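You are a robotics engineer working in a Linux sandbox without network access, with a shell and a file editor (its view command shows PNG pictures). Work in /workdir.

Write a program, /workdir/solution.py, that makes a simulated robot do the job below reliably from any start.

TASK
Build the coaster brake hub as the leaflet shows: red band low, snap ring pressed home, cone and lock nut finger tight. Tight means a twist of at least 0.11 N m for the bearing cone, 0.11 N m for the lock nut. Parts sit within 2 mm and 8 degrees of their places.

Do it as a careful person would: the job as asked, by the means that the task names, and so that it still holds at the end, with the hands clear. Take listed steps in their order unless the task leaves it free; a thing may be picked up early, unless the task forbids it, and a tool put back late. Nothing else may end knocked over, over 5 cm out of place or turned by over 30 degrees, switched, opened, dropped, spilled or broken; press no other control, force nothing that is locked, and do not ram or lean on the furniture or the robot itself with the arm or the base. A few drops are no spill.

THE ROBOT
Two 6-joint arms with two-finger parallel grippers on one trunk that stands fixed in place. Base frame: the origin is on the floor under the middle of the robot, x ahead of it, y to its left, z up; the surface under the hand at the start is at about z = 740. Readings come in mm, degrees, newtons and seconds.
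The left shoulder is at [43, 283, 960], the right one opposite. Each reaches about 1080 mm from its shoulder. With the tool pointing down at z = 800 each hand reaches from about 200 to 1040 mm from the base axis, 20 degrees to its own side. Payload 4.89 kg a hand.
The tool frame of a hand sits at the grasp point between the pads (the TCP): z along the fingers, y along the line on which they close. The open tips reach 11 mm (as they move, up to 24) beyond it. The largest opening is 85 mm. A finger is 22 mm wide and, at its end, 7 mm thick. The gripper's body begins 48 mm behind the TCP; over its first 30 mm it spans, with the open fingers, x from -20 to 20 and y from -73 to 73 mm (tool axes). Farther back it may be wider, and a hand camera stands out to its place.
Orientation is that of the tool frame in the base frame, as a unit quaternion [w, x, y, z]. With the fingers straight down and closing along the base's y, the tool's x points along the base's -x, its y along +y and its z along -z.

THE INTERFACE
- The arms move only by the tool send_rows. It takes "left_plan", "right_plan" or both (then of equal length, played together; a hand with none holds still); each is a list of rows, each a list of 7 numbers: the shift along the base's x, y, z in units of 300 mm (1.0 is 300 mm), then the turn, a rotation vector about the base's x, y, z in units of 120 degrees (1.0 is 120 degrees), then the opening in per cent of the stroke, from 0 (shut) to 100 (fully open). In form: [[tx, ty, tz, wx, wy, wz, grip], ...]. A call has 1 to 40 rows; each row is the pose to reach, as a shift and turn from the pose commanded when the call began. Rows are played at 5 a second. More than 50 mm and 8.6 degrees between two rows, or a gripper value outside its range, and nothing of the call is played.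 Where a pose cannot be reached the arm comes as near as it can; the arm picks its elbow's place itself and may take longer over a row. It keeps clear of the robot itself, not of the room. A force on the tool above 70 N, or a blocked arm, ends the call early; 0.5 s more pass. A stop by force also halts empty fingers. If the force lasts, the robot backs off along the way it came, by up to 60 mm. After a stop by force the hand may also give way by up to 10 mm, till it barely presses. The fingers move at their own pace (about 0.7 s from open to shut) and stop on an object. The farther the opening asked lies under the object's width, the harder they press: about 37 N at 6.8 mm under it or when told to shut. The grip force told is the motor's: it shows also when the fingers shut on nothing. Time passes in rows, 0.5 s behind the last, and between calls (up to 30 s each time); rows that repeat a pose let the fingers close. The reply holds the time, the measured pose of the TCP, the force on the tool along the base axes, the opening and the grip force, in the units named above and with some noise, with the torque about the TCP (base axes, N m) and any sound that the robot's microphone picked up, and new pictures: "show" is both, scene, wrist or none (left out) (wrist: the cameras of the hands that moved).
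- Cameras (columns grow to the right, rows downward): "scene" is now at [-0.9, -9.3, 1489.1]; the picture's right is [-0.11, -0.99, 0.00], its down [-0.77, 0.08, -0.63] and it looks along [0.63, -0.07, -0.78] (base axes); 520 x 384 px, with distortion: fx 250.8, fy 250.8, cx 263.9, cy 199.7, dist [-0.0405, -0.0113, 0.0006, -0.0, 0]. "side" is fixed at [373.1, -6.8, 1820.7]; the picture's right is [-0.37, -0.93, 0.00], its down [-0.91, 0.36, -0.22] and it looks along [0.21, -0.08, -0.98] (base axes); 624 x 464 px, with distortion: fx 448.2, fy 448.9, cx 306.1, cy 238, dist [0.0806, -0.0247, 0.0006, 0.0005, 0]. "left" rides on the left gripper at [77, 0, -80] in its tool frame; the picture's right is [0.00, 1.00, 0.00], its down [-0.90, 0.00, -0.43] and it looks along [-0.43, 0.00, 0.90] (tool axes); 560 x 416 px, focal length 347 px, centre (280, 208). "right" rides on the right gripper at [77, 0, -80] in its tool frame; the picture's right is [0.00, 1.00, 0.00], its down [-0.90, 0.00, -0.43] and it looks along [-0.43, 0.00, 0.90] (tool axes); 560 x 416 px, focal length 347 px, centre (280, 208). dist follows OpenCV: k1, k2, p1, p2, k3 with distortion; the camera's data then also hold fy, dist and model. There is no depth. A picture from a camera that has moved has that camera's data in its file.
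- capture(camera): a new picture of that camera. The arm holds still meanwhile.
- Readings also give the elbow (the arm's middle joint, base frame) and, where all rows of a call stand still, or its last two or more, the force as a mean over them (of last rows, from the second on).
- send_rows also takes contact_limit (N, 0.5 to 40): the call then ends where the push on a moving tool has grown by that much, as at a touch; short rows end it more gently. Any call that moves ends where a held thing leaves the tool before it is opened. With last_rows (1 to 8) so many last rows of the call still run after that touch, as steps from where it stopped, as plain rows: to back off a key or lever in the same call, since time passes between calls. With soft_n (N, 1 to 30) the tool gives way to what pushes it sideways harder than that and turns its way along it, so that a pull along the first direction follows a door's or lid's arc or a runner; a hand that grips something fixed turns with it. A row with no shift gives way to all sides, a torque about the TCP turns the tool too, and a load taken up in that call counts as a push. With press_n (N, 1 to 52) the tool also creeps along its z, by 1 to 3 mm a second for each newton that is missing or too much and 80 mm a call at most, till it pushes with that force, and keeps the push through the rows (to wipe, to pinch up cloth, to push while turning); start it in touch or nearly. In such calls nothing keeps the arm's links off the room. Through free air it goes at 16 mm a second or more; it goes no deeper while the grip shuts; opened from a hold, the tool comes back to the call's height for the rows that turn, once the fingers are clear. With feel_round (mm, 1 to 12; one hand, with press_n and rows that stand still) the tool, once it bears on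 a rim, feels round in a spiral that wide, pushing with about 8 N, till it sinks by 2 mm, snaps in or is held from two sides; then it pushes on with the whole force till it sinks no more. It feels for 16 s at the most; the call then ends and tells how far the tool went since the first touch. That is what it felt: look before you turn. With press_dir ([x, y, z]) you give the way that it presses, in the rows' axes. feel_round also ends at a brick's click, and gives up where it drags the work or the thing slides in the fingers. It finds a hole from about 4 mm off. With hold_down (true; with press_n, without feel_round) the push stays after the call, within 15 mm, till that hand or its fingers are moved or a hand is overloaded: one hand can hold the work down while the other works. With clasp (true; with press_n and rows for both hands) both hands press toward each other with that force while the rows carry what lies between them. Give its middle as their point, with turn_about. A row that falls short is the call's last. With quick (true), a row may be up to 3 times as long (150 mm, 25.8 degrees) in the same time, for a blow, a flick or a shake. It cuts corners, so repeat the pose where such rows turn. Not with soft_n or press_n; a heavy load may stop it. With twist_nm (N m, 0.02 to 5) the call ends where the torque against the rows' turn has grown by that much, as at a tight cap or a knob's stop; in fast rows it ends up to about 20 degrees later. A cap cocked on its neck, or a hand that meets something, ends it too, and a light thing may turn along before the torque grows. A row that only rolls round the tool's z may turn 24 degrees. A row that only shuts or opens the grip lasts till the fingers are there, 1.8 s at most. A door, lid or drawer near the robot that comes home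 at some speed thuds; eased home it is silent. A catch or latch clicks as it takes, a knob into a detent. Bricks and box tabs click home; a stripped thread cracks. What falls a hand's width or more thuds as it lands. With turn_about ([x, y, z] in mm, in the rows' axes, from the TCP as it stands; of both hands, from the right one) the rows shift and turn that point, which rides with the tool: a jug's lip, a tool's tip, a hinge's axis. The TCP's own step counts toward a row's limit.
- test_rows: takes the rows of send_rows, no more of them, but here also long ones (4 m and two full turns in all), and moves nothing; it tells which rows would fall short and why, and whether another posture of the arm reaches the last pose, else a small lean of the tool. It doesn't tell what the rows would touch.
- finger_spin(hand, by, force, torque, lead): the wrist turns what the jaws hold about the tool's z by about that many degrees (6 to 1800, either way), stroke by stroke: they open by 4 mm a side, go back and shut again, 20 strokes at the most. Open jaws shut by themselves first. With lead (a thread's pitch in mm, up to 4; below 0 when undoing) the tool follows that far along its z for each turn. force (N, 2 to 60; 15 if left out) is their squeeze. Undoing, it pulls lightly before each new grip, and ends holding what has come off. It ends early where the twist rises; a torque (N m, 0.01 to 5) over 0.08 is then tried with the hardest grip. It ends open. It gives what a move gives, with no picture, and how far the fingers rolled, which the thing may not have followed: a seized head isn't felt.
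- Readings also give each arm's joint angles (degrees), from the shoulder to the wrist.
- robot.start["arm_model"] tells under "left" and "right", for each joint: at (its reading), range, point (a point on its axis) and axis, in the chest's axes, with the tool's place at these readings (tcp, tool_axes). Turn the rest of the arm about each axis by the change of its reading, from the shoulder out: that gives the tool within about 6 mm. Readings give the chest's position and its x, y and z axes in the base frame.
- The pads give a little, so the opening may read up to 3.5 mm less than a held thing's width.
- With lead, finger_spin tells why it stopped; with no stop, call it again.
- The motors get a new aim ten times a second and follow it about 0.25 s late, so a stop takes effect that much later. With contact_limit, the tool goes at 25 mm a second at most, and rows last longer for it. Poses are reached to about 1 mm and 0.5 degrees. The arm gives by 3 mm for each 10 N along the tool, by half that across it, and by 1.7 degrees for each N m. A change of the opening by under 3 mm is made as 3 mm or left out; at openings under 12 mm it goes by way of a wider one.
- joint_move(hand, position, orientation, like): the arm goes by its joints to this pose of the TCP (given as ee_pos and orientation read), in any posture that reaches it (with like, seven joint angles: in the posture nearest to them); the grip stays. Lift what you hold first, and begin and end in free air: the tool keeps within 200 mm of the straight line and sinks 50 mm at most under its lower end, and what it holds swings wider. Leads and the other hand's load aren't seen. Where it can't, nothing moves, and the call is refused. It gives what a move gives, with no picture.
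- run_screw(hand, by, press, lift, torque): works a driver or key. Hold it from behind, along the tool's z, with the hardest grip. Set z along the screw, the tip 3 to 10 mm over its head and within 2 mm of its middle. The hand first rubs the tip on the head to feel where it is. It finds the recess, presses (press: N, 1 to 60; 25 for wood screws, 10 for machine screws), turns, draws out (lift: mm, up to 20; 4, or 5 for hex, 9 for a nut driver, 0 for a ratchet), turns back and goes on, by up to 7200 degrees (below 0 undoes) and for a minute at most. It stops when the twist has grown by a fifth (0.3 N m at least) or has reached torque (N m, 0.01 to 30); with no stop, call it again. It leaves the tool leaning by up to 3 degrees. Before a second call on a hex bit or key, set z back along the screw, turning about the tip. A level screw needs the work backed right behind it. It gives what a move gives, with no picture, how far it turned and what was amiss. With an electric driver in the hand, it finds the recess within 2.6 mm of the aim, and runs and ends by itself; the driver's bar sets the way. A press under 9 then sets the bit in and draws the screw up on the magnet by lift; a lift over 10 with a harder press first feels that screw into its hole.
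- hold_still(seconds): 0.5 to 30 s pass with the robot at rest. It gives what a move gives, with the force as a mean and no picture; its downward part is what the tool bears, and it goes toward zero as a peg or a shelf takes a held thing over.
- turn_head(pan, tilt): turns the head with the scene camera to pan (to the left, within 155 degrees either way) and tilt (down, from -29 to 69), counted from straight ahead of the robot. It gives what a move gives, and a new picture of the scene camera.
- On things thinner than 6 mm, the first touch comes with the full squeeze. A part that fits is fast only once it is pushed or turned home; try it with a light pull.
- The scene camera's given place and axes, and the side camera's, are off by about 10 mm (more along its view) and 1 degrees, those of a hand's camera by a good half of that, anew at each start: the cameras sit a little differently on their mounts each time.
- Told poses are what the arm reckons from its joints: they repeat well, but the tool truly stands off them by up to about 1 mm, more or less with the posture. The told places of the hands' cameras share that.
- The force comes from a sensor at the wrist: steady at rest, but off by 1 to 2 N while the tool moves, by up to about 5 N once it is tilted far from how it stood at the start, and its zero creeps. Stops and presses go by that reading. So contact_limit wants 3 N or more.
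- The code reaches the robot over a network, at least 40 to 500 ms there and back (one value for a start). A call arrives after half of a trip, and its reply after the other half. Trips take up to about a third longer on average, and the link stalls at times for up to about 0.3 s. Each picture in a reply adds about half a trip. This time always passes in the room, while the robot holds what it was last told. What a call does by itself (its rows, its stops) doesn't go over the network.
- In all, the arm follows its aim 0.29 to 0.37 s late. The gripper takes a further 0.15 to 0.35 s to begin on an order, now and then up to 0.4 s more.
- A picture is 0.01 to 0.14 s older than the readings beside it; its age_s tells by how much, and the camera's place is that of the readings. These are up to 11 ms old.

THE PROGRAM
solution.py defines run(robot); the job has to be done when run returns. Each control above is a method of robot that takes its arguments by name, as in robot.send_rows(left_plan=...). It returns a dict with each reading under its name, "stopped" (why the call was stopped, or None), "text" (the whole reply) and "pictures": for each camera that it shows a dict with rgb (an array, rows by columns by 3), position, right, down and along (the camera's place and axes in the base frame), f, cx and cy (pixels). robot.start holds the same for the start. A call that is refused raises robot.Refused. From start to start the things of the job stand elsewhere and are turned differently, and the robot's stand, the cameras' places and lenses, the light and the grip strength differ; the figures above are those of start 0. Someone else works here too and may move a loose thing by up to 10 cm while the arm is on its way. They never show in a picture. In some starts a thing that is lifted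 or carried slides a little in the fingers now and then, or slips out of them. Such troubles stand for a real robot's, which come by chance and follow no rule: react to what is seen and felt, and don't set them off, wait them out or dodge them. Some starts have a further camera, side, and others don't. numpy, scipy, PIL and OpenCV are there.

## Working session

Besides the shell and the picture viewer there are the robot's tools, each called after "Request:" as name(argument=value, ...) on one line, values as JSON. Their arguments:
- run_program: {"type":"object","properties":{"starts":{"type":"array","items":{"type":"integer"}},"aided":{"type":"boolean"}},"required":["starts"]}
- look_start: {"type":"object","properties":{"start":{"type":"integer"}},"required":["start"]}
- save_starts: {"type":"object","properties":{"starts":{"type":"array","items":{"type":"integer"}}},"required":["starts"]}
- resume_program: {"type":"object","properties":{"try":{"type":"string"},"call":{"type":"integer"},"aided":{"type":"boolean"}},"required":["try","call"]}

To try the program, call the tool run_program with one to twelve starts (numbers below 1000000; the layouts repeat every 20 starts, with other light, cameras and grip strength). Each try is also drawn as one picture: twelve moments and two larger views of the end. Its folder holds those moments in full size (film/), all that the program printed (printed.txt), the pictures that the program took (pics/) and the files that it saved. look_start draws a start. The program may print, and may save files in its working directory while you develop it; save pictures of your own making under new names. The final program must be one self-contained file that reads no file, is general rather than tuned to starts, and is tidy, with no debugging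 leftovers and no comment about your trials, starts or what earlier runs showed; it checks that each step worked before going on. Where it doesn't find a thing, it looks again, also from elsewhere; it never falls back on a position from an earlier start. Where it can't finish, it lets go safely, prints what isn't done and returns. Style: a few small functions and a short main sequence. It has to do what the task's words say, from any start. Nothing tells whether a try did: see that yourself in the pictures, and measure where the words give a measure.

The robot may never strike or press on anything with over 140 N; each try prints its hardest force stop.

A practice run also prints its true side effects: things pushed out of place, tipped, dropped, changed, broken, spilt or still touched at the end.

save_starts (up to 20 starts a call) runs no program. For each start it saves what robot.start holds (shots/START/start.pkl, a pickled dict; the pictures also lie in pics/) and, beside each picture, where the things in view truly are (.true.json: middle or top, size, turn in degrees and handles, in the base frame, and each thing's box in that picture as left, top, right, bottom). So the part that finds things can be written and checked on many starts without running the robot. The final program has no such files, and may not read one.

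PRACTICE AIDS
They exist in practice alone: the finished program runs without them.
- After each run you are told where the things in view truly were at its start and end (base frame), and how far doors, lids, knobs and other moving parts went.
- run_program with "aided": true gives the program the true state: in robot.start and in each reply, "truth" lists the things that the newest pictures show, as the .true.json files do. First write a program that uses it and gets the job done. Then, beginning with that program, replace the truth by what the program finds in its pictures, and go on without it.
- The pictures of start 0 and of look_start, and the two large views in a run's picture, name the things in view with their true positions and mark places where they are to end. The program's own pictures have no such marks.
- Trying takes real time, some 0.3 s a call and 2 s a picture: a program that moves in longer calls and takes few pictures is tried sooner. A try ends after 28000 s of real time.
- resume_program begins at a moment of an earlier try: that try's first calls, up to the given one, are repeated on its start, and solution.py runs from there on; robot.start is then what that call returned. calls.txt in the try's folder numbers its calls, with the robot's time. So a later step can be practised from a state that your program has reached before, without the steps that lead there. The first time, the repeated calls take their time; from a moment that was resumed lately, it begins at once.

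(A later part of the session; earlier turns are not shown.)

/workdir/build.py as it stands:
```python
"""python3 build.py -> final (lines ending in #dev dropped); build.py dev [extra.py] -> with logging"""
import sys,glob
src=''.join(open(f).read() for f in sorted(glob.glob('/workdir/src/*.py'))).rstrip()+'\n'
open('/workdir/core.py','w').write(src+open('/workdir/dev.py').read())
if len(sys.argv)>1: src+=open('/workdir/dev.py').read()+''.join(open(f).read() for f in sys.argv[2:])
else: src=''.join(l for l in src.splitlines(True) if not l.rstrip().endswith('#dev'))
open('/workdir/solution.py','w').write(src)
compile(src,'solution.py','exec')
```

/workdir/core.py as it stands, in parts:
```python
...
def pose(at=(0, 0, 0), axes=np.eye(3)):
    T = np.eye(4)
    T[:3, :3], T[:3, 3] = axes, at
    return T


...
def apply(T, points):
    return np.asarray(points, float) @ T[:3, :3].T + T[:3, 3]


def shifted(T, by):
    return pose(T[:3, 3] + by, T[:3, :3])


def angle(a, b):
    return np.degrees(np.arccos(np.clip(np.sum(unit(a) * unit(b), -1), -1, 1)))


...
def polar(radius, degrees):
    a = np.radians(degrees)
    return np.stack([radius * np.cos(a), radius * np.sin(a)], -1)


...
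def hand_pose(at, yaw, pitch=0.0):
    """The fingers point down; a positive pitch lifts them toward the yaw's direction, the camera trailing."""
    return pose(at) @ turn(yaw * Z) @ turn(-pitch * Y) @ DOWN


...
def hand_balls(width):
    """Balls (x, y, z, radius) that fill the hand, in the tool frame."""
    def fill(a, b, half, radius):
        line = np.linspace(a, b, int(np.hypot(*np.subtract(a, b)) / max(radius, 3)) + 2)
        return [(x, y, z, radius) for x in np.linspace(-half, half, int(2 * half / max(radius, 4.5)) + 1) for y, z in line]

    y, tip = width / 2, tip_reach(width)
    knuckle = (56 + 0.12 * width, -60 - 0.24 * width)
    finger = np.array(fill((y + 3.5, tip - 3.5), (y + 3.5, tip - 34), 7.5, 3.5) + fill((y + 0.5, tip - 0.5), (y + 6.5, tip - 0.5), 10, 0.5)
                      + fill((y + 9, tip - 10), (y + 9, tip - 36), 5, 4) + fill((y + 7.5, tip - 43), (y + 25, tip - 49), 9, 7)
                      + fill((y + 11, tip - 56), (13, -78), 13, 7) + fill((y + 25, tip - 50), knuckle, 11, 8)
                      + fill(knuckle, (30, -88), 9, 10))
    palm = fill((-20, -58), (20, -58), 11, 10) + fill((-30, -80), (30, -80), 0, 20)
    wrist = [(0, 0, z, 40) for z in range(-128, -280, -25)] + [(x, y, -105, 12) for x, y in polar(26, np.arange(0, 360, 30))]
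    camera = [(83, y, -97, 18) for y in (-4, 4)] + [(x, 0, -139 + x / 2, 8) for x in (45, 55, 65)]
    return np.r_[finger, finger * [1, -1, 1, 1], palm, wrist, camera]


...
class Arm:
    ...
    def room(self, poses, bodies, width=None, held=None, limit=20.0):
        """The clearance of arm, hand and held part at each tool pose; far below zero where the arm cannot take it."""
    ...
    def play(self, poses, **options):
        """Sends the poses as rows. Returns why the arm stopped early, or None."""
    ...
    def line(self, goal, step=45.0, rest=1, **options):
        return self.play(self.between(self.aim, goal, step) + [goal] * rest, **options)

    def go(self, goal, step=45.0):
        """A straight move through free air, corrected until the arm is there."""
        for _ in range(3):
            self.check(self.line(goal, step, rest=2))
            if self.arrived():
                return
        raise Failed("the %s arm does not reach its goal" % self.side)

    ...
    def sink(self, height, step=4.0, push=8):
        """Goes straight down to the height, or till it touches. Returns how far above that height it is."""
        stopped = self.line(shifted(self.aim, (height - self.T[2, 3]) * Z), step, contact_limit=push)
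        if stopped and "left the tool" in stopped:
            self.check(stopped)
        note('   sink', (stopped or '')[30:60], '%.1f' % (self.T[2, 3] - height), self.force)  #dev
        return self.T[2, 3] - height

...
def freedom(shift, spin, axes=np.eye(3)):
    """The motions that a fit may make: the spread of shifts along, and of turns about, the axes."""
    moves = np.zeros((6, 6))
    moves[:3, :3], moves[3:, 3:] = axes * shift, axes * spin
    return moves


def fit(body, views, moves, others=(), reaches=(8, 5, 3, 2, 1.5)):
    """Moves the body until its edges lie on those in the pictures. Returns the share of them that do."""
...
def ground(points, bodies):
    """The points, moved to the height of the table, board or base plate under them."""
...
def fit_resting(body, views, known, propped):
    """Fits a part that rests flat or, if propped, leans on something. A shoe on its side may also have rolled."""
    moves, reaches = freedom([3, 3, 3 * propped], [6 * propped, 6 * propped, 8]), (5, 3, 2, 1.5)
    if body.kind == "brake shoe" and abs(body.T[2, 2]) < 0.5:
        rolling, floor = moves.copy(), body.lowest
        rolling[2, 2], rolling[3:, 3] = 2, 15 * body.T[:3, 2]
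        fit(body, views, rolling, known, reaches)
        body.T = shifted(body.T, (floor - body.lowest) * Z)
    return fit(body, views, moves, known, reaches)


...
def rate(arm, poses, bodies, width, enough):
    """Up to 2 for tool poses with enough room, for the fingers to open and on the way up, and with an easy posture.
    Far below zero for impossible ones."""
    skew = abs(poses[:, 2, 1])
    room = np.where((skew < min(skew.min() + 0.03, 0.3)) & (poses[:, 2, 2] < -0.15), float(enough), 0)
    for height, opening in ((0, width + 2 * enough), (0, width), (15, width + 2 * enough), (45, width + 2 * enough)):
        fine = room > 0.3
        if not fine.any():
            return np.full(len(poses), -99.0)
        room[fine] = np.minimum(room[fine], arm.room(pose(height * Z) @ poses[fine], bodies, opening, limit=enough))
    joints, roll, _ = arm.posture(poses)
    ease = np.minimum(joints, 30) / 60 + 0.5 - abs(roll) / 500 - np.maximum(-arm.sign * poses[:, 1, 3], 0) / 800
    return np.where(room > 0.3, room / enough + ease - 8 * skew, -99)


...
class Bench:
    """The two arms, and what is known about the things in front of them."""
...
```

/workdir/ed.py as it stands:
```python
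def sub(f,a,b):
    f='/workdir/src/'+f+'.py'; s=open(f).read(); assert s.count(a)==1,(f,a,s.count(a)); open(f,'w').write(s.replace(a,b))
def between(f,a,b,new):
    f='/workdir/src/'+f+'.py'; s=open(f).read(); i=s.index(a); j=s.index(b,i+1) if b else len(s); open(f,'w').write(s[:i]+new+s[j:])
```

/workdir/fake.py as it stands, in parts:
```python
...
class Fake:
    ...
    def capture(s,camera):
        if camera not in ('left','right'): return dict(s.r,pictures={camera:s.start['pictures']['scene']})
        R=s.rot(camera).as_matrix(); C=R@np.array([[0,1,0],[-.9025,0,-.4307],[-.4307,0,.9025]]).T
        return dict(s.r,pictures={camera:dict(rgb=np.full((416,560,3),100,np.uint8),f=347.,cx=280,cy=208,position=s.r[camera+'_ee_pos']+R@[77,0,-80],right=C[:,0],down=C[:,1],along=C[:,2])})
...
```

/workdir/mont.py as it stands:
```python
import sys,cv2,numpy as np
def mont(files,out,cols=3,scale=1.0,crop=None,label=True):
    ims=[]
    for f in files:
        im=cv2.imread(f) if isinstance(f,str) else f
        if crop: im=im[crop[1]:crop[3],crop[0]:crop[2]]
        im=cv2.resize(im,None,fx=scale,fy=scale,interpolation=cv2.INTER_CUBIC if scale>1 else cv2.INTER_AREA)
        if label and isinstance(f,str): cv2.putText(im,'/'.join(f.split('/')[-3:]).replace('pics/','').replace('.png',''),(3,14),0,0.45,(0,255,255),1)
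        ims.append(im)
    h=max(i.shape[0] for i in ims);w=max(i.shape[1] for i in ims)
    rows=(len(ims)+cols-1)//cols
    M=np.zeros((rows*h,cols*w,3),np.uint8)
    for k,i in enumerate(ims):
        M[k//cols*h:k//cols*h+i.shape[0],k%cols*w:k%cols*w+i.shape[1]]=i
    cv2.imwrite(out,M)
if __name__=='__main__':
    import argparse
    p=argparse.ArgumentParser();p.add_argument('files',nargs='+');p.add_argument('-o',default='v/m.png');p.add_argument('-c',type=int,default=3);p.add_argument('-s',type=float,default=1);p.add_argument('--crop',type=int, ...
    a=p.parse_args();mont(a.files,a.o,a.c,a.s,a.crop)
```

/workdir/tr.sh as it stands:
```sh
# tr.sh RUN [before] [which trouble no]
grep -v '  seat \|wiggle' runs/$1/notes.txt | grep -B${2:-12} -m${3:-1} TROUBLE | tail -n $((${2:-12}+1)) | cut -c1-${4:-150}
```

Request:
run_program(starts=[4,13], aided=true)

```text
start 4: the program ran to its end; ended at 894 s after 493 calls; force stops 0; side effects: none; picture: runs/028_start4/film.png
truly, at the start (base frame, mm): large dust cover middle [601.0, 174.0, 764.0], turned -64.0 degrees; large ball ring middle [562.0, 255.0, 765.0], turned -64.0 degrees; clutch spring middle [611.0, -343.0, 748.0], turned 0.0 degrees; brake shoe middle [441.0, -204.0, 753.0], turned -85.0 degrees; brake shoe middle [650.0, -166.0, 765.0], turned 69.0 degrees; clutch cone middle [610.0, -46.0, 755.0], turned -95.0 degrees; hub shell middle [738.0, -188.0, 776.0], turned -35.0 degrees; large ball ring middle [717.0, 325.0, 765.0], turned -64.0 degrees; driver middle [451.0, -85.0, 760.0], turned 74.0 degrees; small dust cover middle [605.0, 371.0, 763.0], turned -64.0 degrees; hub sprocket middle [687.0, 216.0, 765.0], turned -64.0 degrees; small ball ring middle [643.0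, 294.0, 764.0], turned -64.0 degrees; snap ring middle [524.0, 331.0, 764.0], turned -64.0 degrees; bearing cone middle [580.0, -437.0, 745.0], turned 93.0 degrees; lock nut middle [504.0, -278.0, 762.0], turned -89.0 degrees; hub parts board middle [590.0, -212.0, 754.0], turned -89.0 degrees
truly, at the end (base frame, mm): large dust cover middle [550.0, -11.0, 776.0], turned -121.0 degrees; large ball ring middle [551.0, -10.0, 781.0], turned -165.0 degrees; clutch spring middle [611.0, -343.0, 748.0], turned 0.0 degrees; brake shoe middle [441.0, -204.0, 753.0], turned -85.0 degrees; brake shoe middle [650.0, -166.0, 765.0], turned 69.0 degrees; clutch cone middle [610.0, -46.0, 755.0], turned -95.0 degrees; hub shell middle [738.0, -188.0, 776.0], turned -35.0 degrees; large ball ring middle [717.0, 325.0, 765.0], turned -64.0 degrees; driver middle [451.0, -85.0, 760.0], turned 74.0 degrees; small dust cover middle [605.0, 371.0, 763.0], turned -64.0 degrees; hub sprocket middle [687.0, 216.0, 765.0], turned -64.0 degrees; small ball ring middle [643.0, 294.0, 764.0], turned -64.0 degrees; snap ring middle [524.0, 331.0, 764.0], turned -64.0 degrees; bearing cone middle [580.0, -437.0, 745.0], turned 93.0 degrees; lock nut middle [504.0, -278.0, 762.0], turned -89.0 degrees
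Trouble with the clutch spring: the fingers meet something beside the clutch spring.
Trouble with the clutch spring: the fingers meet something beside the clutch spring.
Trouble with the clutch spring: the fingers meet something beside the clutch spring.
Trouble with the clutch spring: the fingers meet something beside the clutch spring.
Trouble with the clutch spring: the fingers meet something beside the clutch spring.
Trouble with the clutch spring: the fingers meet something beside the clutch spring.
Trouble with the clutch spring: the fingers meet something beside the clutch spring.

start 13: the program ran to its end; ended at 963 s after 481 calls; force stops 0; side effects: none; picture: runs/028_start13/film.png
truly, at the start (base frame, mm): large dust cover middle [570.0, 109.0, 764.0], turned -80.0 degrees; large ball ring middle [555.0, 198.0, 765.0], turned -80.0 degrees; clutch spring middle [432.0, 95.0, 747.0], turned 43.0 degrees; brake shoe middle [536.0, -104.0, 759.0], turned -10.0 degrees; brake shoe middle [478.0, -361.0, 747.0], turned -78.0 degrees; clutch cone middle [748.0, -127.0, 752.0], turned -164.0 degrees; hub shell middle [636.0, -347.0, 787.0], turned -38.0 degrees; large ball ring middle [723.0, 221.0, 765.0], turned -80.0 degrees; driver middle [440.0, -233.0, 760.0], turned -60.0 degrees; small dust cover middle [629.0, 297.0, 763.0], turned -80.0 degrees; hub sprocket middle [663.0, 125.0, 765.0], turned -80.0 degrees; small ball ring middle [643.0, 213.0, 764.0], turned -80.0 degrees; snap ring middle [540.0, 281.0, 764.0], turned -80.0 degrees; bearing cone middle [779.0, -328.0, 745.0], turned 172.0 degrees; lock nut middle [540.0, -387.0, 762.0], turned -88.0 degrees; hub parts board middle [625.0, -319.0, 754.0], turned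 -88.0 degrees
truly, at the end (base frame, mm): large dust cover middle [550.0, -60.0, 776.0], turned -121.0 degrees; large ball ring middle [550.0, -60.0, 781.0], turned -121.0 degrees; clutch spring middle [550.0, -61.0, 803.0], turned 44.0 degrees; brake shoe middle [541.0, -60.0, 798.0], turned 90.0 degrees; brake shoe middle [478.0, -361.0, 747.0], turned -78.0 degrees; clutch cone middle [748.0, -127.0, 752.0], turned -164.0 degrees; hub shell middle [636.0, -347.0, 787.0], turned -38.0 degrees; large ball ring middle [723.0, 221.0, 765.0], turned -80.0 degrees; driver middle [440.0, -233.0, 760.0], turned -60.0 degrees; small dust cover middle [629.0, 297.0, 763.0], turned -80.0 degrees; hub sprocket middle [663.0, 125.0, 765.0], turned -80.0 degrees; small ball ring middle [643.0, 213.0, 764.0], turned -80.0 degrees; snap ring middle [540.0, 281.0, 764.0], turned -80.0 degrees; bearing cone middle [779.0, -328.0, 745.0], turned 172.0 degrees; lock nut middle [540.0, -387.0, 762.0], turned -88.0 degrees
Trouble with the brake shoe: the brake shoe cannot be gripped where it is.
Trouble with the brake shoe: the brake shoe cannot be gripped where it is.
Trouble with the brake shoe: the brake shoe cannot be gripped where it is.
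Trouble with the brake shoe: the brake shoe cannot be gripped where it is.
Trouble with the brake shoe: the brake shoe cannot be gripped where it is.
Trouble with the brake shoe: the brake shoe cannot be gripped where it is.
Trouble with the brake shoe: the brake shoe cannot be gripped where it is.
```

```bash
cd /workdir; bash tr.sh 028_start4 10 1 220; bash tr.sh 028_start4 8 2 220; echo; grep -v '  seat \|wiggle' runs/028_start13/notes.txt | grep -A40 -m1 'STEP 3' | cut -c1-220
```

```text
[113]    sink  0.5 [-0.1 -0.2  0.2]
[113]    settle 0.35 [-0.3   0.12  9.51]
[114]    sink  1.2 [-0.5  0.3  3. ]
[122]   seated 0.35 [0.35 0.27 0.22 0.19 0.17] [ 1.85 -1.65  0.15] [ 0.2   0.77 -0.11] [([551.0, -10.0, 781.0], -165.0, 0, [778.0, 784.0])]
[122]     through 0.21 [ 0. -0.]
[122] STEP 2 clutch spring t=249
[127]   inspect 1.17 [ 611.8  -344.8   747.48] [-0.25 -1.29  0.  ] tilt 90.0 yaw 93 ['1.12/89', '1.11/89', '1.04/87', '0.93/89']
[127]   plan right pitch 14 side 7.5 held [-4.48 -0.   29.6 ] yaws -87 -0 tilts 76 14 [ 668.98 -270.    752.  ]
[130]   hover 0.55 [1.   0.65] [-0.09  0.1   0.  ]
[132]    sink  the force on the tool changed 9.2 [ 4.9 -1.6  1. ]
[132] TROUBLE the fingers meet something beside the clutch spring
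[130]   hover 0.55 [1.   0.65] [-0.09  0.1   0.  ]
[132]    sink  the force on the tool changed 9.2 [ 4.9 -1.6  1. ]
[132] TROUBLE the fingers meet something beside the clutch spring
[181] STEP 2 clutch spring t=354
[185]   inspect 1.21 [ 611.82 -344.29  747.44] [0.15 0.41 0.  ] tilt 90.0 yaw -59 ['1.18/89', '1.14/89', '1.06/88', '0.90/89']
[185]   plan right pitch 14 side 7.5 held [-4.48 -0.   29.6 ] yaws -88 -0 tilts 76 14 [ 668.98 -270.    752.  ]
[188]   hover 0.55 [1.   0.65] [-0.15 -0.    0.  ]
[190]    sink  the force on the tool changed 9.2 [ 4.3 -0.8  1.3]
[190] TROUBLE the fingers meet something beside the clutch spring

[142] STEP 3 brake shoe t=304
[147]   inspect 1.43 [ 536.43 -104.35  759.  ] [0.28 0.52 0.  ] tilt 0.0 yaw 79 ['1.39/0', '1.39/0', '1.06/13', '1.04/0']
[147]   plan right pitch -28 side 7.5 held [-17.4    0.    31.44] yaws -101 0 tilts 28 28 [550.25 -60.34 785.  ]
[150]   hover 0.70 [0.83 0.66] [ 0.07 -0.31  0.  ]
[152]    sink  0.1 [ 0.9  1.7 -0.4]
[153]    sink  0.2 [ 1.5  1.7 -0.5]
[154]   grip 31.6 [-0.05  0.13 -0.03] [ 1.42  1.34 -0.22]
[157]   in hand 0.56 (slid 0.62) [0.36 0.02 0.17] [-0.05 -0.13 -0.03] width 31.6  [(array([0.04, 0.03, 0.66]), 0)]
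[159]    settle 0.35 [ 0.13  0.3  13.92]
[160]    sink  -0.2 [ 0.3 -0.2  0.1]
[161]    in False [1.03 0.29 1.42] [-2.3  0.   0.7]
[162]    sink  1.1 [-3.4  0.5  2.6]
[170]   seated 0.47 [0.47 0.42 0.27] [ 0.81 -0.48 -0.14] [ 0.32  0.92 -0.49] [([541.0, -60.0, 798.0], 90.0, 0, [785.0, 811.0])]
[170]     through 0.07 [2.   0.73]
[170] STEP 4 brake shoe t=363
[174]   inspect 1.56 [ 478.79 -362.7   745.38] [ 0.75 -1.11 -1.85] tilt 88.7 yaw -87 ['1.48/89', '1.44/90', '1.43/89', '1.02/89']
[174] TROUBLE the brake shoe cannot be gripped where it is
[222] STEP 4 brake shoe t=461
[226]   inspect 1.71 [ 478.79 -362.37  744.58] [-0.    0.34 -0.8 ] tilt 88.7 yaw -97 ['1.59/88', '1.50/90', '1.45/89', '1.02/89']
[226] TROUBLE the brake shoe cannot be gripped where it is
[272] STEP 4 brake shoe t=557
[276]   inspect 1.68 [ 478.82 -362.49  744.68] [ 0.03 -0.12  0.1 ] tilt 88.7 yaw -95 ['1.56/88', '1.47/90', '1.45/89', '1.02/89']
[276] TROUBLE the brake shoe cannot be gripped where it is
[322] STEP 4 brake shoe t=650
[326]   inspect 1.69 [ 478.89 -362.41  744.51] [ 0.07  0.08 -0.18] tilt 88.7 yaw -99 ['1.59/88', '1.49/90', '1.48/89', '0.97/89']
[326] TROUBLE the brake shoe cannot be gripped where it is
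[372] STEP 4 brake shoe t=746
[376]   inspect 1.69 [ 478.85 -362.36  744.52] [-0.05  0.05  0.01] tilt 88.7 yaw -99 ['1.58/88', '1.50/90', '1.47/89', '1.03/89']
[376] TROUBLE the brake shoe cannot be gripped where it is
[422] STEP 4 brake shoe t=840
[426]   inspect 1.60 [ 478.54 -362.47  744.89] [-0.31 -0.11  0.38] tilt 88.7 yaw -92 ['1.55/90', '1.54/89', '1.52/89', '0.96/89']
[426] TROUBLE the brake shoe cannot be gripped where it is
[472] STEP 4 brake shoe t=935
[476]   inspect 1.69 [ 478.69 -362.31  744.64] [ 0.15  0.16 -0.25] tilt 88.7 yaw -95 ['1.57/88', '1.47/90', '1.45/89', '1.00/89']
[476] TROUBLE the brake shoe cannot be gripped where it is
```

```bash
cd /workdir && cat off.py show.py; python3 show.py 028_start4 125 127 130
```

```text
from core import *
import pickle,glob,json,os,re,time
from mont import mont
np.set_printoptions(precision=2, suppress=True, linewidth=160)
class FakeArm:
    def __init__(s,side): s.side=side; s.mount=np.zeros(6); s.bias=np.zeros(3); s.width=85; s.held=None; s.sign=1 if side=='left' else -1
def loadpic(f):
    p=pickle.load(open(f,'rb')); p['rgb']=cv2.imdecode(p['rgb'],1)[...,::-1]; return p
def mounts(d):
    m={}
    for l in open(d+('/notes.txt' if os.path.exists(d+'/notes.txt') else '/printed.txt')):
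        r=re.match(r'(?:\[\d+\] )?(left|right) [^\[]*\[(.*)\]',l)
        if r and len(r[2].split())==6: m[r[1]]=np.array(r[2].split(),float)
    return m
def views(d,side=None,lo=0,hi=1e9,mount=None):
    arms={s:FakeArm(s) for s in ('left','right')}
    for s,m in (mount or mounts(d)).items(): arms[s].mount=m
    out=[]
    for f in sorted(glob.glob(d+'/pk/*.pkl')):
        if not lo<=int(f[-8:-4])<=hi: continue
        p=loadpic(f)
        if p['side'] in arms and side in (None,p['side']):
            a=arms[p['side']]; a.width=p['width']; v=View(p,a); v.n=p['n']; v.truth=p['truth']; out.append(v)
    return out
def truth(s):
    T={}
    for f in glob.glob(f'/workdir/shots/{s%20}/pics/*.true.json'):
        for t in json.load(open(f))['things']: T[(t['name'],tuple(t['centre']))]=t
    return list(T.values())
def bgr(v,gamma=1): return np.clip(255*(v.rgb[...,::-1]/255.)**gamma,0,255).astype(np.uint8).copy()
def draw(v,bodies,at=None,half=60,sc=3,gamma=0.7,others=()):
    im=bgr(v,gamma)
    c=v.project(bodies[0].middle if at is None else np.array(at,float)) if half else np.array([280,208])
    hx,hy=(half,half) if half else (280,208)
    o=np.round(c-[hx,hy]); M=np.array([[sc,0,(0.5-o[0])*sc-0.5],[0,sc,(0.5-o[1])*sc-0.5]])
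    im=cv2.warpAffine(im,M,(int(2*hx*sc),int(2*hy*sc)),flags=cv2.INTER_CUBIC)
    for b in bodies:
        p,t=b.shape.edges(apply(inv(b.T),v.eye)); p=apply(b.T,p); ok=~b.hides(p,v.eye)
        for o_ in list(others)+v.fingers: ok&=~o_.hides(p,v.eye)
        for u in v.project(p[ok])@M[:,:2].T+M[:,2]:
            if abs(u).max()<5000: cv2.circle(im,tuple(np.int32(u*16)),12,(255,0,255),-1,cv2.LINE_AA,4)
    return im
def rundir(s): return f'/workdir/runs/008_start{s}' if s<20 else f'/workdir/runs/021_start{s}' if s<32 else f'/workdir/runs/022_start{s}'
def truth_run(s):
    T={}
    for f in sorted(glob.glob(rundir(s)+'/pk/*.pkl')):
        for t in pickle.load(open(f,'rb'))['truth'] or []: T[(t['name'],tuple(t['centre']))]=t
    return list(T.values()) or truth(s)
NAMES={'hub parts board':'parts board'}
def truth_bodies(s):
    out=[]
    for t in truth_run(s):
        k=NAMES.get(t['name'],t['name'])
        if k not in SHAPES: continue
        T=turn((t['yaw']+90*(k=='brake shoe'))*Z); b=Body(k,T); b.T=shifted(T,t['centre']-b.middle); b.T[2,3]=t['foot_top_z'][0]; b.tilt=t['tilt']; b.t=t; out.append(b)
    return out
def silh(b,v):
    c=v.project(b.middle); r=int(b.shape.radius*v.focal/np.linalg.norm(b.middle-v.eye)*1.5)+2
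    u=np.stack(np.meshgrid(np.arange(-r,r+1),np.arange(-r,r+1)),-1).reshape(-1,2)+np.int32(c)
    u=u[v.inside(u)]
    m=np.zeros(v.rgb.shape[:2],np.uint8)
    if len(u):
        P=v.eye+v.rays(u)*(np.linalg.norm(b.middle-v.eye)+b.shape.radius*1.3); h=b.hides(P,v.eye)
        for f in v.fingers: h&=~f.hides(P,v.eye)
        m[u[h,1],u[h,0]]=1
    return m
def survey(s):
    V=views(rundir(s))
    for side in ('left','right'):
        VV=[v for v in V if v.arm.side==side]; VV[0].arm.table_tint=table_tint(VV)
    return V
def showmat(v):
    M=v.materials; col={'table':(60,120,60),'wood':(120,180,200),'steel':(255,120,120),'brass':(0,255,255),'copper':(0,0,255)}
    return np.uint8(sum(M[k][...,None]*np.array(c) for k,c in col.items()))
def state(d,n):
    """bench state dumped last before call n"""
    f=max([f for f in glob.glob(d+'/st/*') if int(f[-8:-4])<=n],key=lambda f:int(f[-8:-4]))
    class R0: start=pickle.load(open('/workdir/shots/0/start.pkl','rb')); Refused=KeyError
    B=Bench(R0); restore(B,f); B.fixture=next(b for b in B.furniture if b.kind=='fixture'); return B
def pics(d,B,lo,hi):
    out=[]
    for f in sorted(glob.glob(d+'/pk/*.pkl')):
        if lo<=int(f[-8:-4])<=hi:
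            p=loadpic(f)
            if p['side']!='scene':
                a=B.arms[p['side']=='right']; a.bias=a.bias*[1,1,0]; a.width=p['width']; v=View(p,a); v.n=p['n']; v.truth=p['truth']; out.append(v)
    return out
def notes(d,word): return [(int(l[1:l.index(']')]),l) for l in open(d+'/notes.txt') if word in l and l[0]=='[']
from off import *
import sys
V=[v for v in views(sys.argv[1]) if str(v.n) in sys.argv[2:] or len(sys.argv)==2]
print([v.n for v in V])
ims=[bgr(v,0.7) for v in V]
for v,im in zip(V,ims): cv2.putText(im,str(v.n),(3,14),0,0.5,(0,255,255),1)
mont(ims,'v/m.png',3,1.0)Traceback (most recent call last):
  File "/workdir/show.py", line 3, in <module>
    V=[v for v in views(sys.argv[1]) if str(v.n) in sys.argv[2:] or len(sys.argv)==2]
                  ~~~~~^^^^^^^^^^^^^
  File "/workdir/off.py", line 17, in views
    for s,m in (mount or mounts(d)).items(): arms[s].mount=m
                         ~~~~~~^^^
  File "/workdir/off.py", line 11, in mounts
    for l in open(d+('/notes.txt' if os.path.exists(d+'/notes.txt') else '/printed.txt')):
             ~~~~^^^^^^^^^^^^^^^^^^^^^^^^^^^^^^^^^^^^^^^^^^^^^^^^^^^^^^^^^^^^^^^^^^^^^^^^
FileNotFoundError: [Errno 2] No such file or directory: '028_start4/printed.txt'
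```

View /workdir/v/m.png

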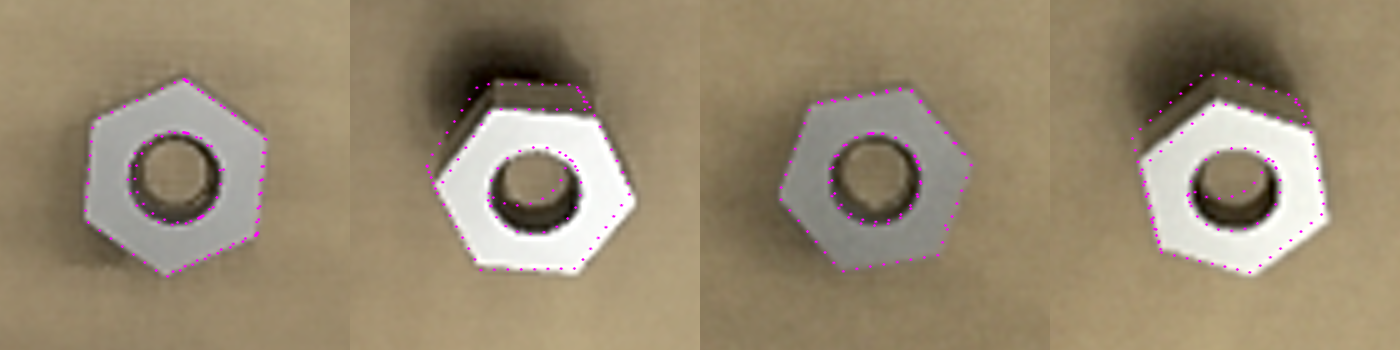

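```bash
cd /workdir && ls runs/028_start4/pk | sed -n 30,45p | tr '\n' ' '; python3 show.py runs/028_start4 125 127 130; sed -n 128,136p runs/028_start4/log.txt | cut -c1-330
```

```text
0063.pkl 0065.pkl 0067.pkl 0070.pkl 0077.pkl 0090.pkl 0092.pkl 0095.pkl 0097.pkl 0100.pkl 0107.pkl 0119.pkl 0121.pkl 0125.pkl 0127.pkl 0130.pkl [125, 127, 130]
130 201 None capture {'camera': 'right'} None None None None taken
131 202 272.4 send_rows {'right_plan': 3} [613.2, -365.2, 783.9] 25.6 [4.3, -1.8, 0.1] [0.15, 0.1, 0.7] 
132 203 274.1 send_rows {'right_plan': 7, 'contact_limit': 8} [613.4, -364.9, 771.2] 25.6 [4.9, -1.6, 1.0] [0.04, 0.12, 0.79] stopped in row 6 (right hand): the force on the tool changed by as much as was asked; the commanded pose now lies on the row's line, as far along as the tool got
133 203 275.4 send_rows {'left_plan': 3} [379.7, 559.7, 1100.2] 47.6 [-0.5, 0.1, 0.0] [-0.01, -0.07, 0.01] 
134 204 276.7 send_rows {'right_plan': 3} [613.4, -364.8, 771.4] 25.6 [5.1, -1.9, 1.0] [0.05, 0.14, 0.81] 
135 204 278.2 send_rows {'right_plan': 3} [613.4, -364.8, 771.3] 31.6 [5.3, -1.8, 0.3] [0.12, 0.12, 0.84] 
136 206 280.7 send_rows {'right_plan': 9} [613.3, -364.9, 816.2] 31.6 [4.5, -1.0, -0.5] [0.22, 0.11, 0.72] 
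137 208 285.6 send_rows {'right_plan': 21} [379.7, -559.8, 1100.4] 31.6 [0.6, 0.1, -0.6] [0.04, 0.08, 0.01] 
138 208 286.9 send_rows {'right_plan': 3} [379.7, -559.8, 1100.4] 31.6 [0.6, -0.2, -0.1] [0.07, 0.09, 0.01] 
```

View /workdir/v/m.png

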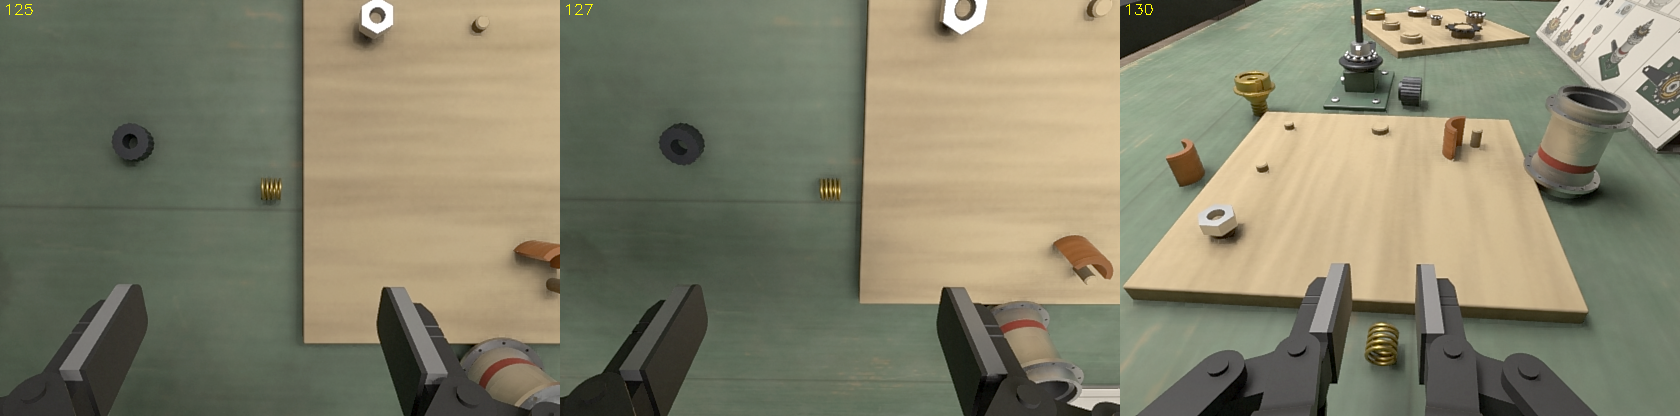

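```bash
cd /workdir && mkdir -p exp && cat > exp/look.py <<'E'
def run(robot):
    r = robot.start
    print({k: r[k] for k in r if k.startswith('right')})
    for pan, tilt in ((-30, 50),):
        robot.turn_head(pan=pan, tilt=tilt)
    try: robot.capture(camera='side')
    except Exception as e: print(e)
    # left hand looks at the right hand from the side, low
    B = Bench(robot); a = B.arms[0]
    for at, yaw, pitch in (((420, 100, 1000), -90, 30), ((400, -130, 900), -60, 55)):
        a.line(hand_pose(at, yaw, pitch), rest=2)
        robot.capture(camera='left')
    b = B.arms[1]
    for k in range(3):
        b.line(shifted(b.aim, -1.5 * Z), 0.5, rest=3)
        print(b.T[:3, 3], b.force, b.reply['right_moment'])
E
python3 build.py dev exp/look.py
```

```text
(no output)
```

Request:
resume_program(try="028_start4", call=132)

```text
start 4: the program ran to its end; ended at 290 s after 9 calls; force stops 0; side effects: none; picture: runs/029_start4/film.png
truly, at the start (base frame, mm): large dust cover middle [601.0, 174.0, 764.0], turned -64.0 degrees; large ball ring middle [562.0, 255.0, 765.0], turned -64.0 degrees; clutch spring middle [611.0, -343.0, 748.0], turned 0.0 degrees; brake shoe middle [441.0, -204.0, 753.0], turned -85.0 degrees; brake shoe middle [650.0, -166.0, 765.0], turned 69.0 degrees; clutch cone middle [610.0, -46.0, 755.0], turned -95.0 degrees; hub shell middle [738.0, -188.0, 776.0], turned -35.0 degrees; large ball ring middle [717.0, 325.0, 765.0], turned -64.0 degrees; driver middle [451.0, -85.0, 760.0], turned 74.0 degrees; small dust cover middle [605.0, 371.0, 763.0], turned -64.0 degrees; hub sprocket middle [687.0, 216.0, 765.0], turned -64.0 degrees; small ball ring middle [643.0, 294.0, 764.0], turned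 -64.0 degrees; snap ring middle [524.0, 331.0, 764.0], turned -64.0 degrees; bearing cone middle [580.0, -437.0, 745.0], turned 93.0 degrees; lock nut middle [504.0, -278.0, 762.0], turned -89.0 degrees; hub parts board middle [590.0, -212.0, 754.0], turned -89.0 degrees
truly, at the end (base frame, mm): large dust cover middle [550.0, -11.0, 776.0], turned -121.0 degrees; large ball ring middle [551.0, -10.0, 781.0], turned -165.0 degrees; clutch spring middle [611.0, -343.0, 748.0], turned 0.0 degrees; brake shoe middle [441.0, -204.0, 753.0], turned -85.0 degrees; brake shoe middle [650.0, -166.0, 765.0], turned 69.0 degrees; clutch cone middle [610.0, -46.0, 755.0], turned -95.0 degrees; hub shell middle [738.0, -188.0, 776.0], turned -35.0 degrees; large ball ring middle [717.0, 325.0, 765.0], turned -64.0 degrees; driver middle [451.0, -85.0, 760.0], turned 74.0 degrees; small dust cover middle [605.0, 371.0, 763.0], turned -64.0 degrees; hub sprocket middle [687.0, 216.0, 765.0], turned -64.0 degrees; small ball ring middle [643.0, 294.0, 764.0], turned -64.0 degrees; snap ring middle [524.0, 331.0, 764.0], turned -64.0 degrees; bearing cone middle [580.0, -437.0, 745.0], turned 93.0 degrees; lock nut middle [504.0, -278.0, 762.0], turned -89.0 degrees; hub parts board middle [590.0, -212.0, 754.0], turned -89.0 degrees
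{'right_ee_pos': [613.4, -364.9, 771.2], 'right_orientation': [-0.447, 0.54, 0.575, 0.422], 'right_contact_force': [4.9, -1.6, 1.0], 'right_moment': [0.04, 0.12, 0.79], 'right_width': 25.6, 'right_grip_force': 0.1, 'right_joint angles': [-30.5, 48.0, 0.0, 97.4, 79.7, 36.5, 19.8], 'right_elbow': [336.2, -575.0, 1244.0], "right joints allow a turn about the tool's z of": [150.0, -190.0]}
[ 613.4 -364.6  770.7] [ 5.12 -0.61  2.86] [-0.12, 0.15, 0.83]
[ 613.3 -364.3  769.8] [6.04 2.25 7.22] [-0.46, 0.18, 0.87]
[ 613.2 -364.1  769.2] [6.38 2.46 9.02] [-0.61, 0.18, 0.89]
```

```bash
cd /workdir && ls runs/029_start4/pics runs/029_start4/film; python3 - <<'E'
import cv2,glob
from mont import mont
fs=sorted(glob.glob('runs/029_start4/pics/*.png'))
print(fs)
mont([cv2.imread(f) for f in fs[-4:]],'v/m.png',2,1.3)
E
```

```text
runs/029_start4/film:
00_0s.png
01_21s.png
02_33s.png
03_54s.png
04_101s.png
05_120s.png
06_136s.png
07_163s.png
08_192s.png
09_229s.png
10_256s.png
11_290s.png

runs/029_start4/pics:
162_scene.json
162_scene.png
163_side.json
163_side.png
165_left.json
165_left.png
167_left.json
167_left.png
['runs/029_start4/pics/162_scene.png', 'runs/029_start4/pics/163_side.png', 'runs/029_start4/pics/165_left.png', 'runs/029_start4/pics/167_left.png']
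```

View /workdir/v/m.png

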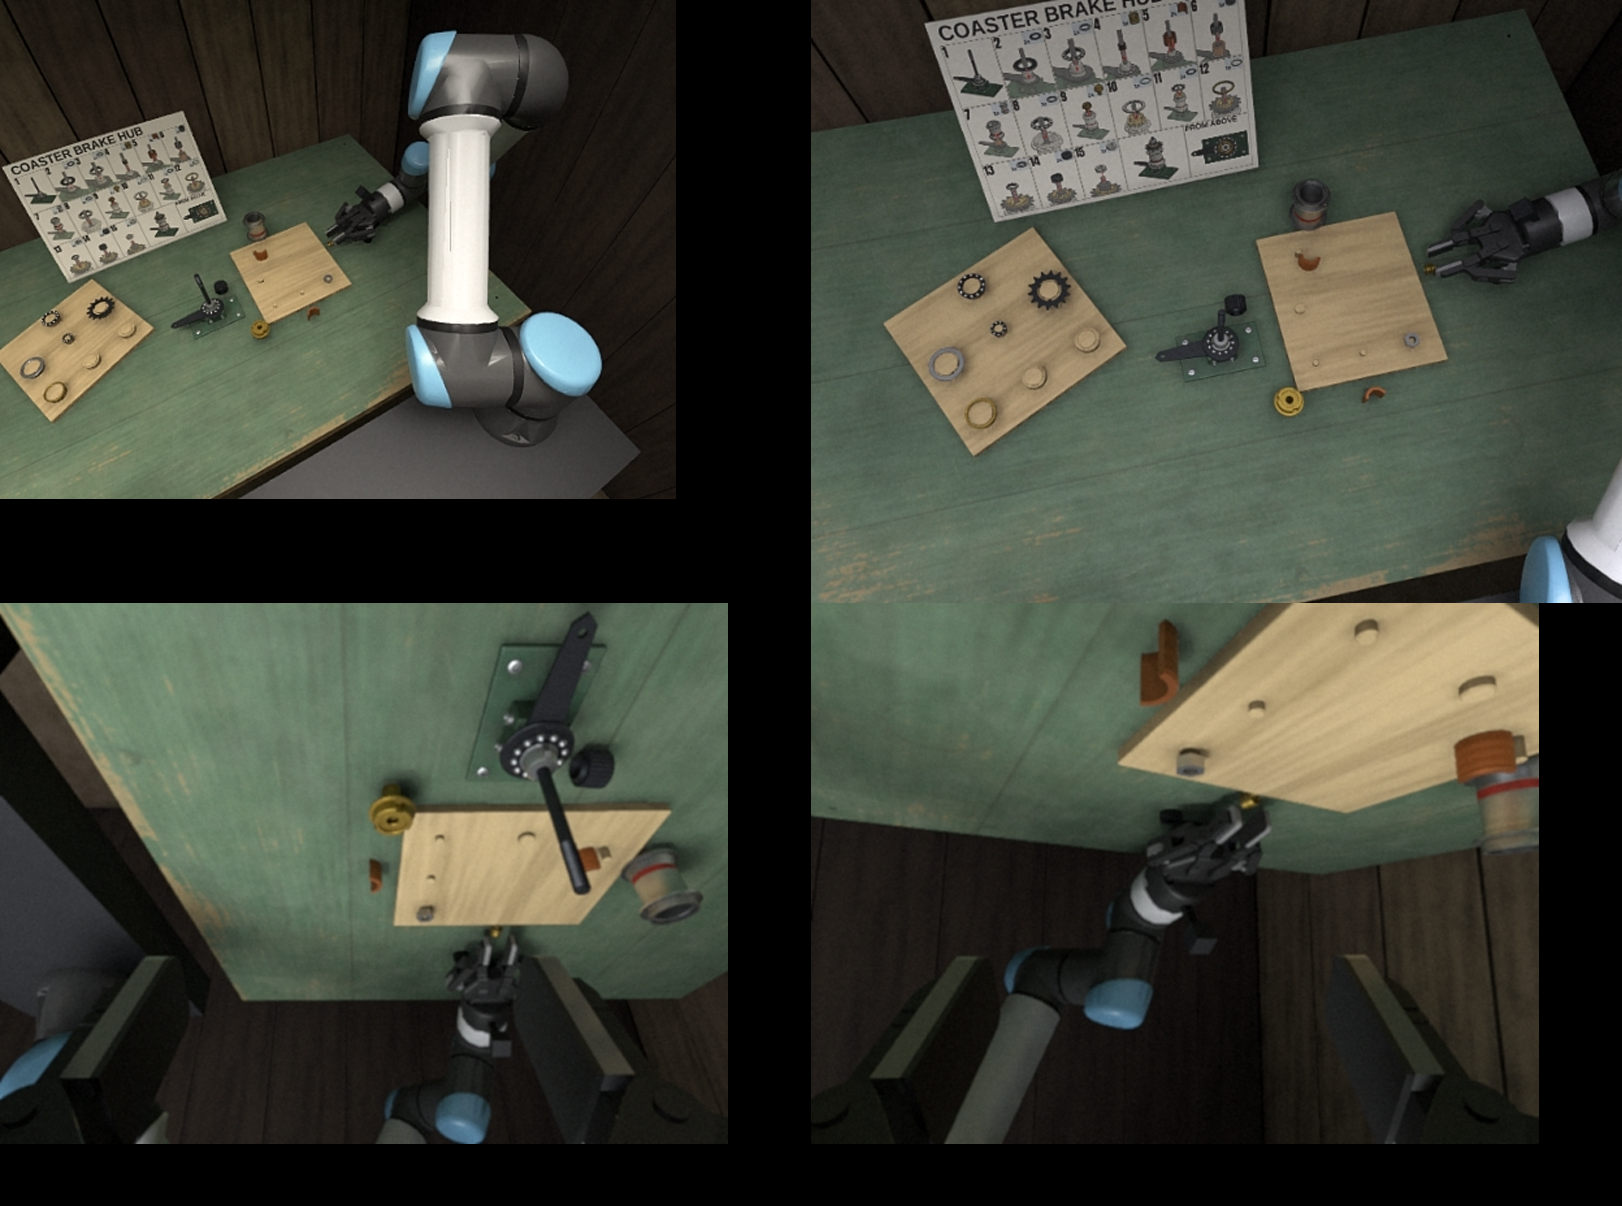

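```bash
cd /workdir && cat > exp/look.py <<'E'
def run(robot):
    B = Bench(robot); b = B.arms[1]
    b.opening = 25
    b.line(shifted(b.aim, 80 * Z), rest=2)
    for yaw, pitch in ((90, 84), (90, 76), (90, 68), (90, 60), (90, 52), (90, 45)):
        T = hand_pose((720, -410, 830), yaw, pitch) if 0 else hand_pose((720, -410, 830), yaw - 180, -pitch)
        b.go(T)
        b.play([b.aim] * 3); f0, m0 = b.force, np.array(b.reply['right_moment'])
        b.sink(790, 4, 5); b.sink(750, 1.5, 4)
        b.play([b.aim] * 3); z0 = b.T[2, 3]; fa = b.force - f0
        b.line(shifted(b.aim, -2.5 * Z), 0.7, rest=3)
        F, M = b.force - f0, np.array(b.reply['right_moment']) - m0
        rz = (740 - b.T[2, 3]) / 1000
        r = np.array([(rz * F[0] - M[1]) / F[2], (M[0] + rz * F[1]) / F[2], rz]) * 1000
        print(pitch, 'z %.1f' % z0, fa, 'F', F, 'contact in tool', r @ b.T[:3, :3], 'model gap %.1f' % b.room([pose((0, 0, z0 - b.T[2, 3])) @ b.T], [])[0])
        b.line(shifted(b.aim, 50 * Z), rest=2)
E
python3 build.py dev exp/look.py
```

```text
(no output)
```

Request:
resume_program(try="028_start4", call=132)

```text
start 4: the program ran to its end; ended at 368 s after 45 calls; force stops 0; side effects: none; picture: runs/030_start4/film.png
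truly, at the start (base frame, mm): large dust cover middle [601.0, 174.0, 764.0], turned -64.0 degrees; large ball ring middle [562.0, 255.0, 765.0], turned -64.0 degrees; clutch spring middle [611.0, -343.0, 748.0], turned 0.0 degrees; brake shoe middle [441.0, -204.0, 753.0], turned -85.0 degrees; brake shoe middle [650.0, -166.0, 765.0], turned 69.0 degrees; clutch cone middle [610.0, -46.0, 755.0], turned -95.0 degrees; hub shell middle [738.0, -188.0, 776.0], turned -35.0 degrees; large ball ring middle [717.0, 325.0, 765.0], turned -64.0 degrees; driver middle [451.0, -85.0, 760.0], turned 74.0 degrees; small dust cover middle [605.0, 371.0, 763.0], turned -64.0 degrees; hub sprocket middle [687.0, 216.0, 765.0], turned -64.0 degrees; small ball ring middle [643.0, 294.0, 764.0], turned -64.0 degrees; snap ring middle [524.0, 331.0, 764.0], turned -64.0 degrees; bearing cone middle [580.0, -437.0, 745.0], turned 93.0 degrees; lock nut middle [504.0, -278.0, 762.0], turned -89.0 degrees; hub parts board middle [590.0, -212.0, 754.0], turned -89.0 degrees
truly, at the end (base frame, mm): large dust cover middle [550.0, -11.0, 776.0], turned -121.0 degrees; large ball ring middle [551.0, -10.0, 781.0], turned -165.0 degrees; clutch spring middle [611.0, -343.0, 748.0], turned 0.0 degrees; brake shoe middle [441.0, -204.0, 753.0], turned -85.0 degrees; brake shoe middle [650.0, -166.0, 765.0], turned 69.0 degrees; clutch cone middle [610.0, -46.0, 755.0], turned -95.0 degrees; hub shell middle [738.0, -188.0, 776.0], turned -35.0 degrees; large ball ring middle [717.0, 325.0, 765.0], turned -64.0 degrees; driver middle [451.0, -85.0, 760.0], turned 74.0 degrees; small dust cover middle [605.0, 371.0, 763.0], turned -64.0 degrees; hub sprocket middle [687.0, 216.0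, 765.0], turned -64.0 degrees; small ball ring middle [643.0, 294.0, 764.0], turned -64.0 degrees; snap ring middle [524.0, 331.0, 764.0], turned -64.0 degrees; bearing cone middle [580.0, -437.0, 745.0], turned 93.0 degrees; lock nut middle [504.0, -278.0, 762.0], turned -89.0 degrees; hub parts board middle [590.0, -212.0, 754.0], turned -89.0 degrees
   sink  0.4 [ 4.9 -2.3 -0.1]
   sink  the force on the tool changed 34.1 [ 5.  -1.4  1. ]
84 z 784.1 [0.73 0.72 1.4 ] F [0.21 1.71 5.78] contact in tool [-54.81   0.72 -98.95] model gap 18.1
   sink  0.2 [ 4.6 -1.4  0.4]
   sink : the force on the tool change 21.4 [ 4.1 -0.7  0.9]
76 z 771.4 [-1.01  0.1   0.08] F [-1.49  1.31  4.32] contact in tool [-53.66  25.01 -86.35] model gap 15.3
   sink  0.0 [ 4.4 -1.1  0.5]
   sink : the force on the tool change 8.8 [ 4.2 -0.6  1.3]
68 z 758.8 [-0.17  0.52  0.53] F [-1.46  1.05  6.18] contact in tool [-12.58  14.16  18.96] model gap 0.3
   sink  -0.4 [4.  0.1 0.4]
   sink : the force on the tool change 11.5 [3.6 0.2 1.5]
60 z 761.5 [-0.64  0.21  1.46] F [-1.59  0.67  7.06] contact in tool [-25.19  13.37  -0.87] model gap 0.5
   sink  -0.4 [4.2 0.4 0.9]
   sink : the force on the tool change 13.4 [3.6 0.8 1.1]
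52 z 763.4 [-0.36 -0.09  0.51] F [-1.76  0.47  5.85] contact in tool [-15.3   15.64  18.19] model gap 0.5
   sink  0.2 [3.3 0.1 0.6]
   sink : the force on the tool change 14.7 [ 3.5 -0.2  0.8]
45 z 764.7 [ 0.21 -1.06  0.48] F [-1.89  0.33  7.83] contact in tool [-4.73 -6.77 30.2 ] model gap 0.5
```

```bash
cd /workdir && cat t14.py; python3 - <<'E'
from ed import *
sub('c_arm',"""    camera = [(83, y, -97, 18)""","""    wrist += [(x, y, z, 12) for x, y in polar(43, np.arange(90, 271, 22.5)) for z in (-90, -110, -130)]
    camera = [(83, y, -97, 18)""")
sub('f_plan',"""    return np.where(room > 0.3, room / enough + ease - 8 * skew, -99)""","""    level = np.maximum(angle(poses[:, :3, 2], -Z) - 48, 0) / 15
    return np.where(room > 0.3, room / enough + ease - level - 8 * skew, -99)""")
sub('e_find',"""    return fit(body, views, moves, known, reaches)
""","""    share, points = fit(body, views, moves, known, reaches), apply(body.T, body.shape.points)
    sunk = ground(points, known)[:, 2].min() - body.lowest
    if sunk > 0.3:
        body.T = shifted(body.T, sunk * Z)
        return fit(body, views, freedom([3, 3, 0], [0, 0, 8]), known, reaches)
    return share
""")
E
python3 build.py dev
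```

```text
from off import *
import sys
class R0: start=pickle.load(open('shots/0/start.pkl','rb'))
for s in map(int,sys.argv[1:]):
    B=Bench(R0); W=[Body(*b) for b in pickle.load(open(f'/tmp/world{s}.pkl','rb'))]; B.furniture,B.loose,B.fixture=W[:4],W[4:],W[2]
    B.table=find_table(survey(s)); out=[]
    for step in STEPS:
        part=max([p for p in B.loose if p.kind==step.kind],key=lambda p:p.T[2,2]); t=time.time(); txt=''
        goals=[shifted(x,step.above*Z) for x in seats(B,step)]
        try:
          for k in range(4):
            way=plan(B.arms,part,goals,B.bodies(part),45) if part.T[2,2]>0.9 else None
            if way: break
            way=B.way_to_stand(part); g=way.goal; txt+='<%s%d tilt %d->%d tool %d/%d>'%(way.arm.side[0],way.grasp.pitch,angle(part.T[:3,2],Z),angle(g[:3,2],Z),*[angle((T@inv(way.held))[:3,2],-Z) for T in (way.start,g)])
            part.T=g if g[2,2]<0.9 else pose(g[:3,3])@swing(g[:3,2],Z)@pose(axes=g[:3,:3])
          out.append(txt+'%s%d'%(way.arm.side[0],way.grasp.pitch)+('(%.0fs)'%(time.time()-t) if time.time()-t>8 else '')); part.T=shifted(way.goal,-step.above*Z)
        except Failed as e: out.append(txt+'FAIL '+step.kind); part.T=seats(B,step)[0]
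        B.loose.remove(part); B.built.append(part)
    print(s,' '.join(out),flush=True)
```

```bash
cd /workdir && ls /tmp/world*.pkl | wc -l; (python3 t14.py 21 22 24 26 28 > /tmp/a.txt 2>&1 &  python3 t14.py 29 30 33 36 37 39 > /tmp/b.txt 2>&1; wait); cat /tmp/a.txt /tmp/b.txt
```

```text
20
21 l-28 l-28 r-28 r14 r-14 r-28 r0 l0 <l28 tilt 65->0 tool 37/28>r0 l0 l0 l0 l0 r0 r0
22 l-28 l-28 <r-42 tilt 89->0 tool 48/42>r-28 r-14 r-28 r-28 l0 l0 l0 l0 l0 l0 l0 r0 r0
24 l-28 l-28 <r-42 tilt 89->0 tool 48/42>r-28 r14 r-14 <r42 tilt 89->0 tool 48/42>l-28 r0 l0 r0 l0 l0 l0 l0 r0 r0
26 l-28 l-28 r-28 <l-64 tilt 90->0 tool 27/64>r-14 <r-77 tilt 90->13 tool 13/64>r-14 r-28 r0 l0 l0 l0 l0 l0 l0 l0 r0
28 r-28 l-28 r-28 r-28 <r42 tilt 89->0 tool 48/42>r-14 r-28 r0 l0 r0 l0 r0 r0 l0 r0 r0
29 l-28 l-28 l-28 l-14 r-14 r0 <r-42 tilt 89->0 tool 48/42>r0 l0 r0 l0 l0 l0 l0 r0 r0
30 l-28 l-28 l-28 l-14 <r-42 tilt 89->0 tool 48/42>l14(8s) l-28 l0 l0 r0 l0 l0 l0 l0 r0 r0
33 l-28 l-28 l-28 r-28 <l-64 tilt 89->0 tool 26/64>l-14 r-28 r0 l0 r0 l0 l0 l0 l0 r0 r0
36 l-28 l-28 r-28 l-14 <r-42 tilt 90->0 tool 47/42>r14 l-28 l0 l0 r0 l0 l0 l0 l0 r0 r0
37 l-28 l-28 r-28 r28 r14 r0 r0 l0 r0 l0 r0 l0 l0 r0 r0
39 r-28 l-28 r-28 r-14 <r-42 tilt 90->0 tool 47/42>r14 r-28 <l-42 tilt 89->0 tool 48/42>r0 l0 r0 l0 r0 l0 l0 r0 r0
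```

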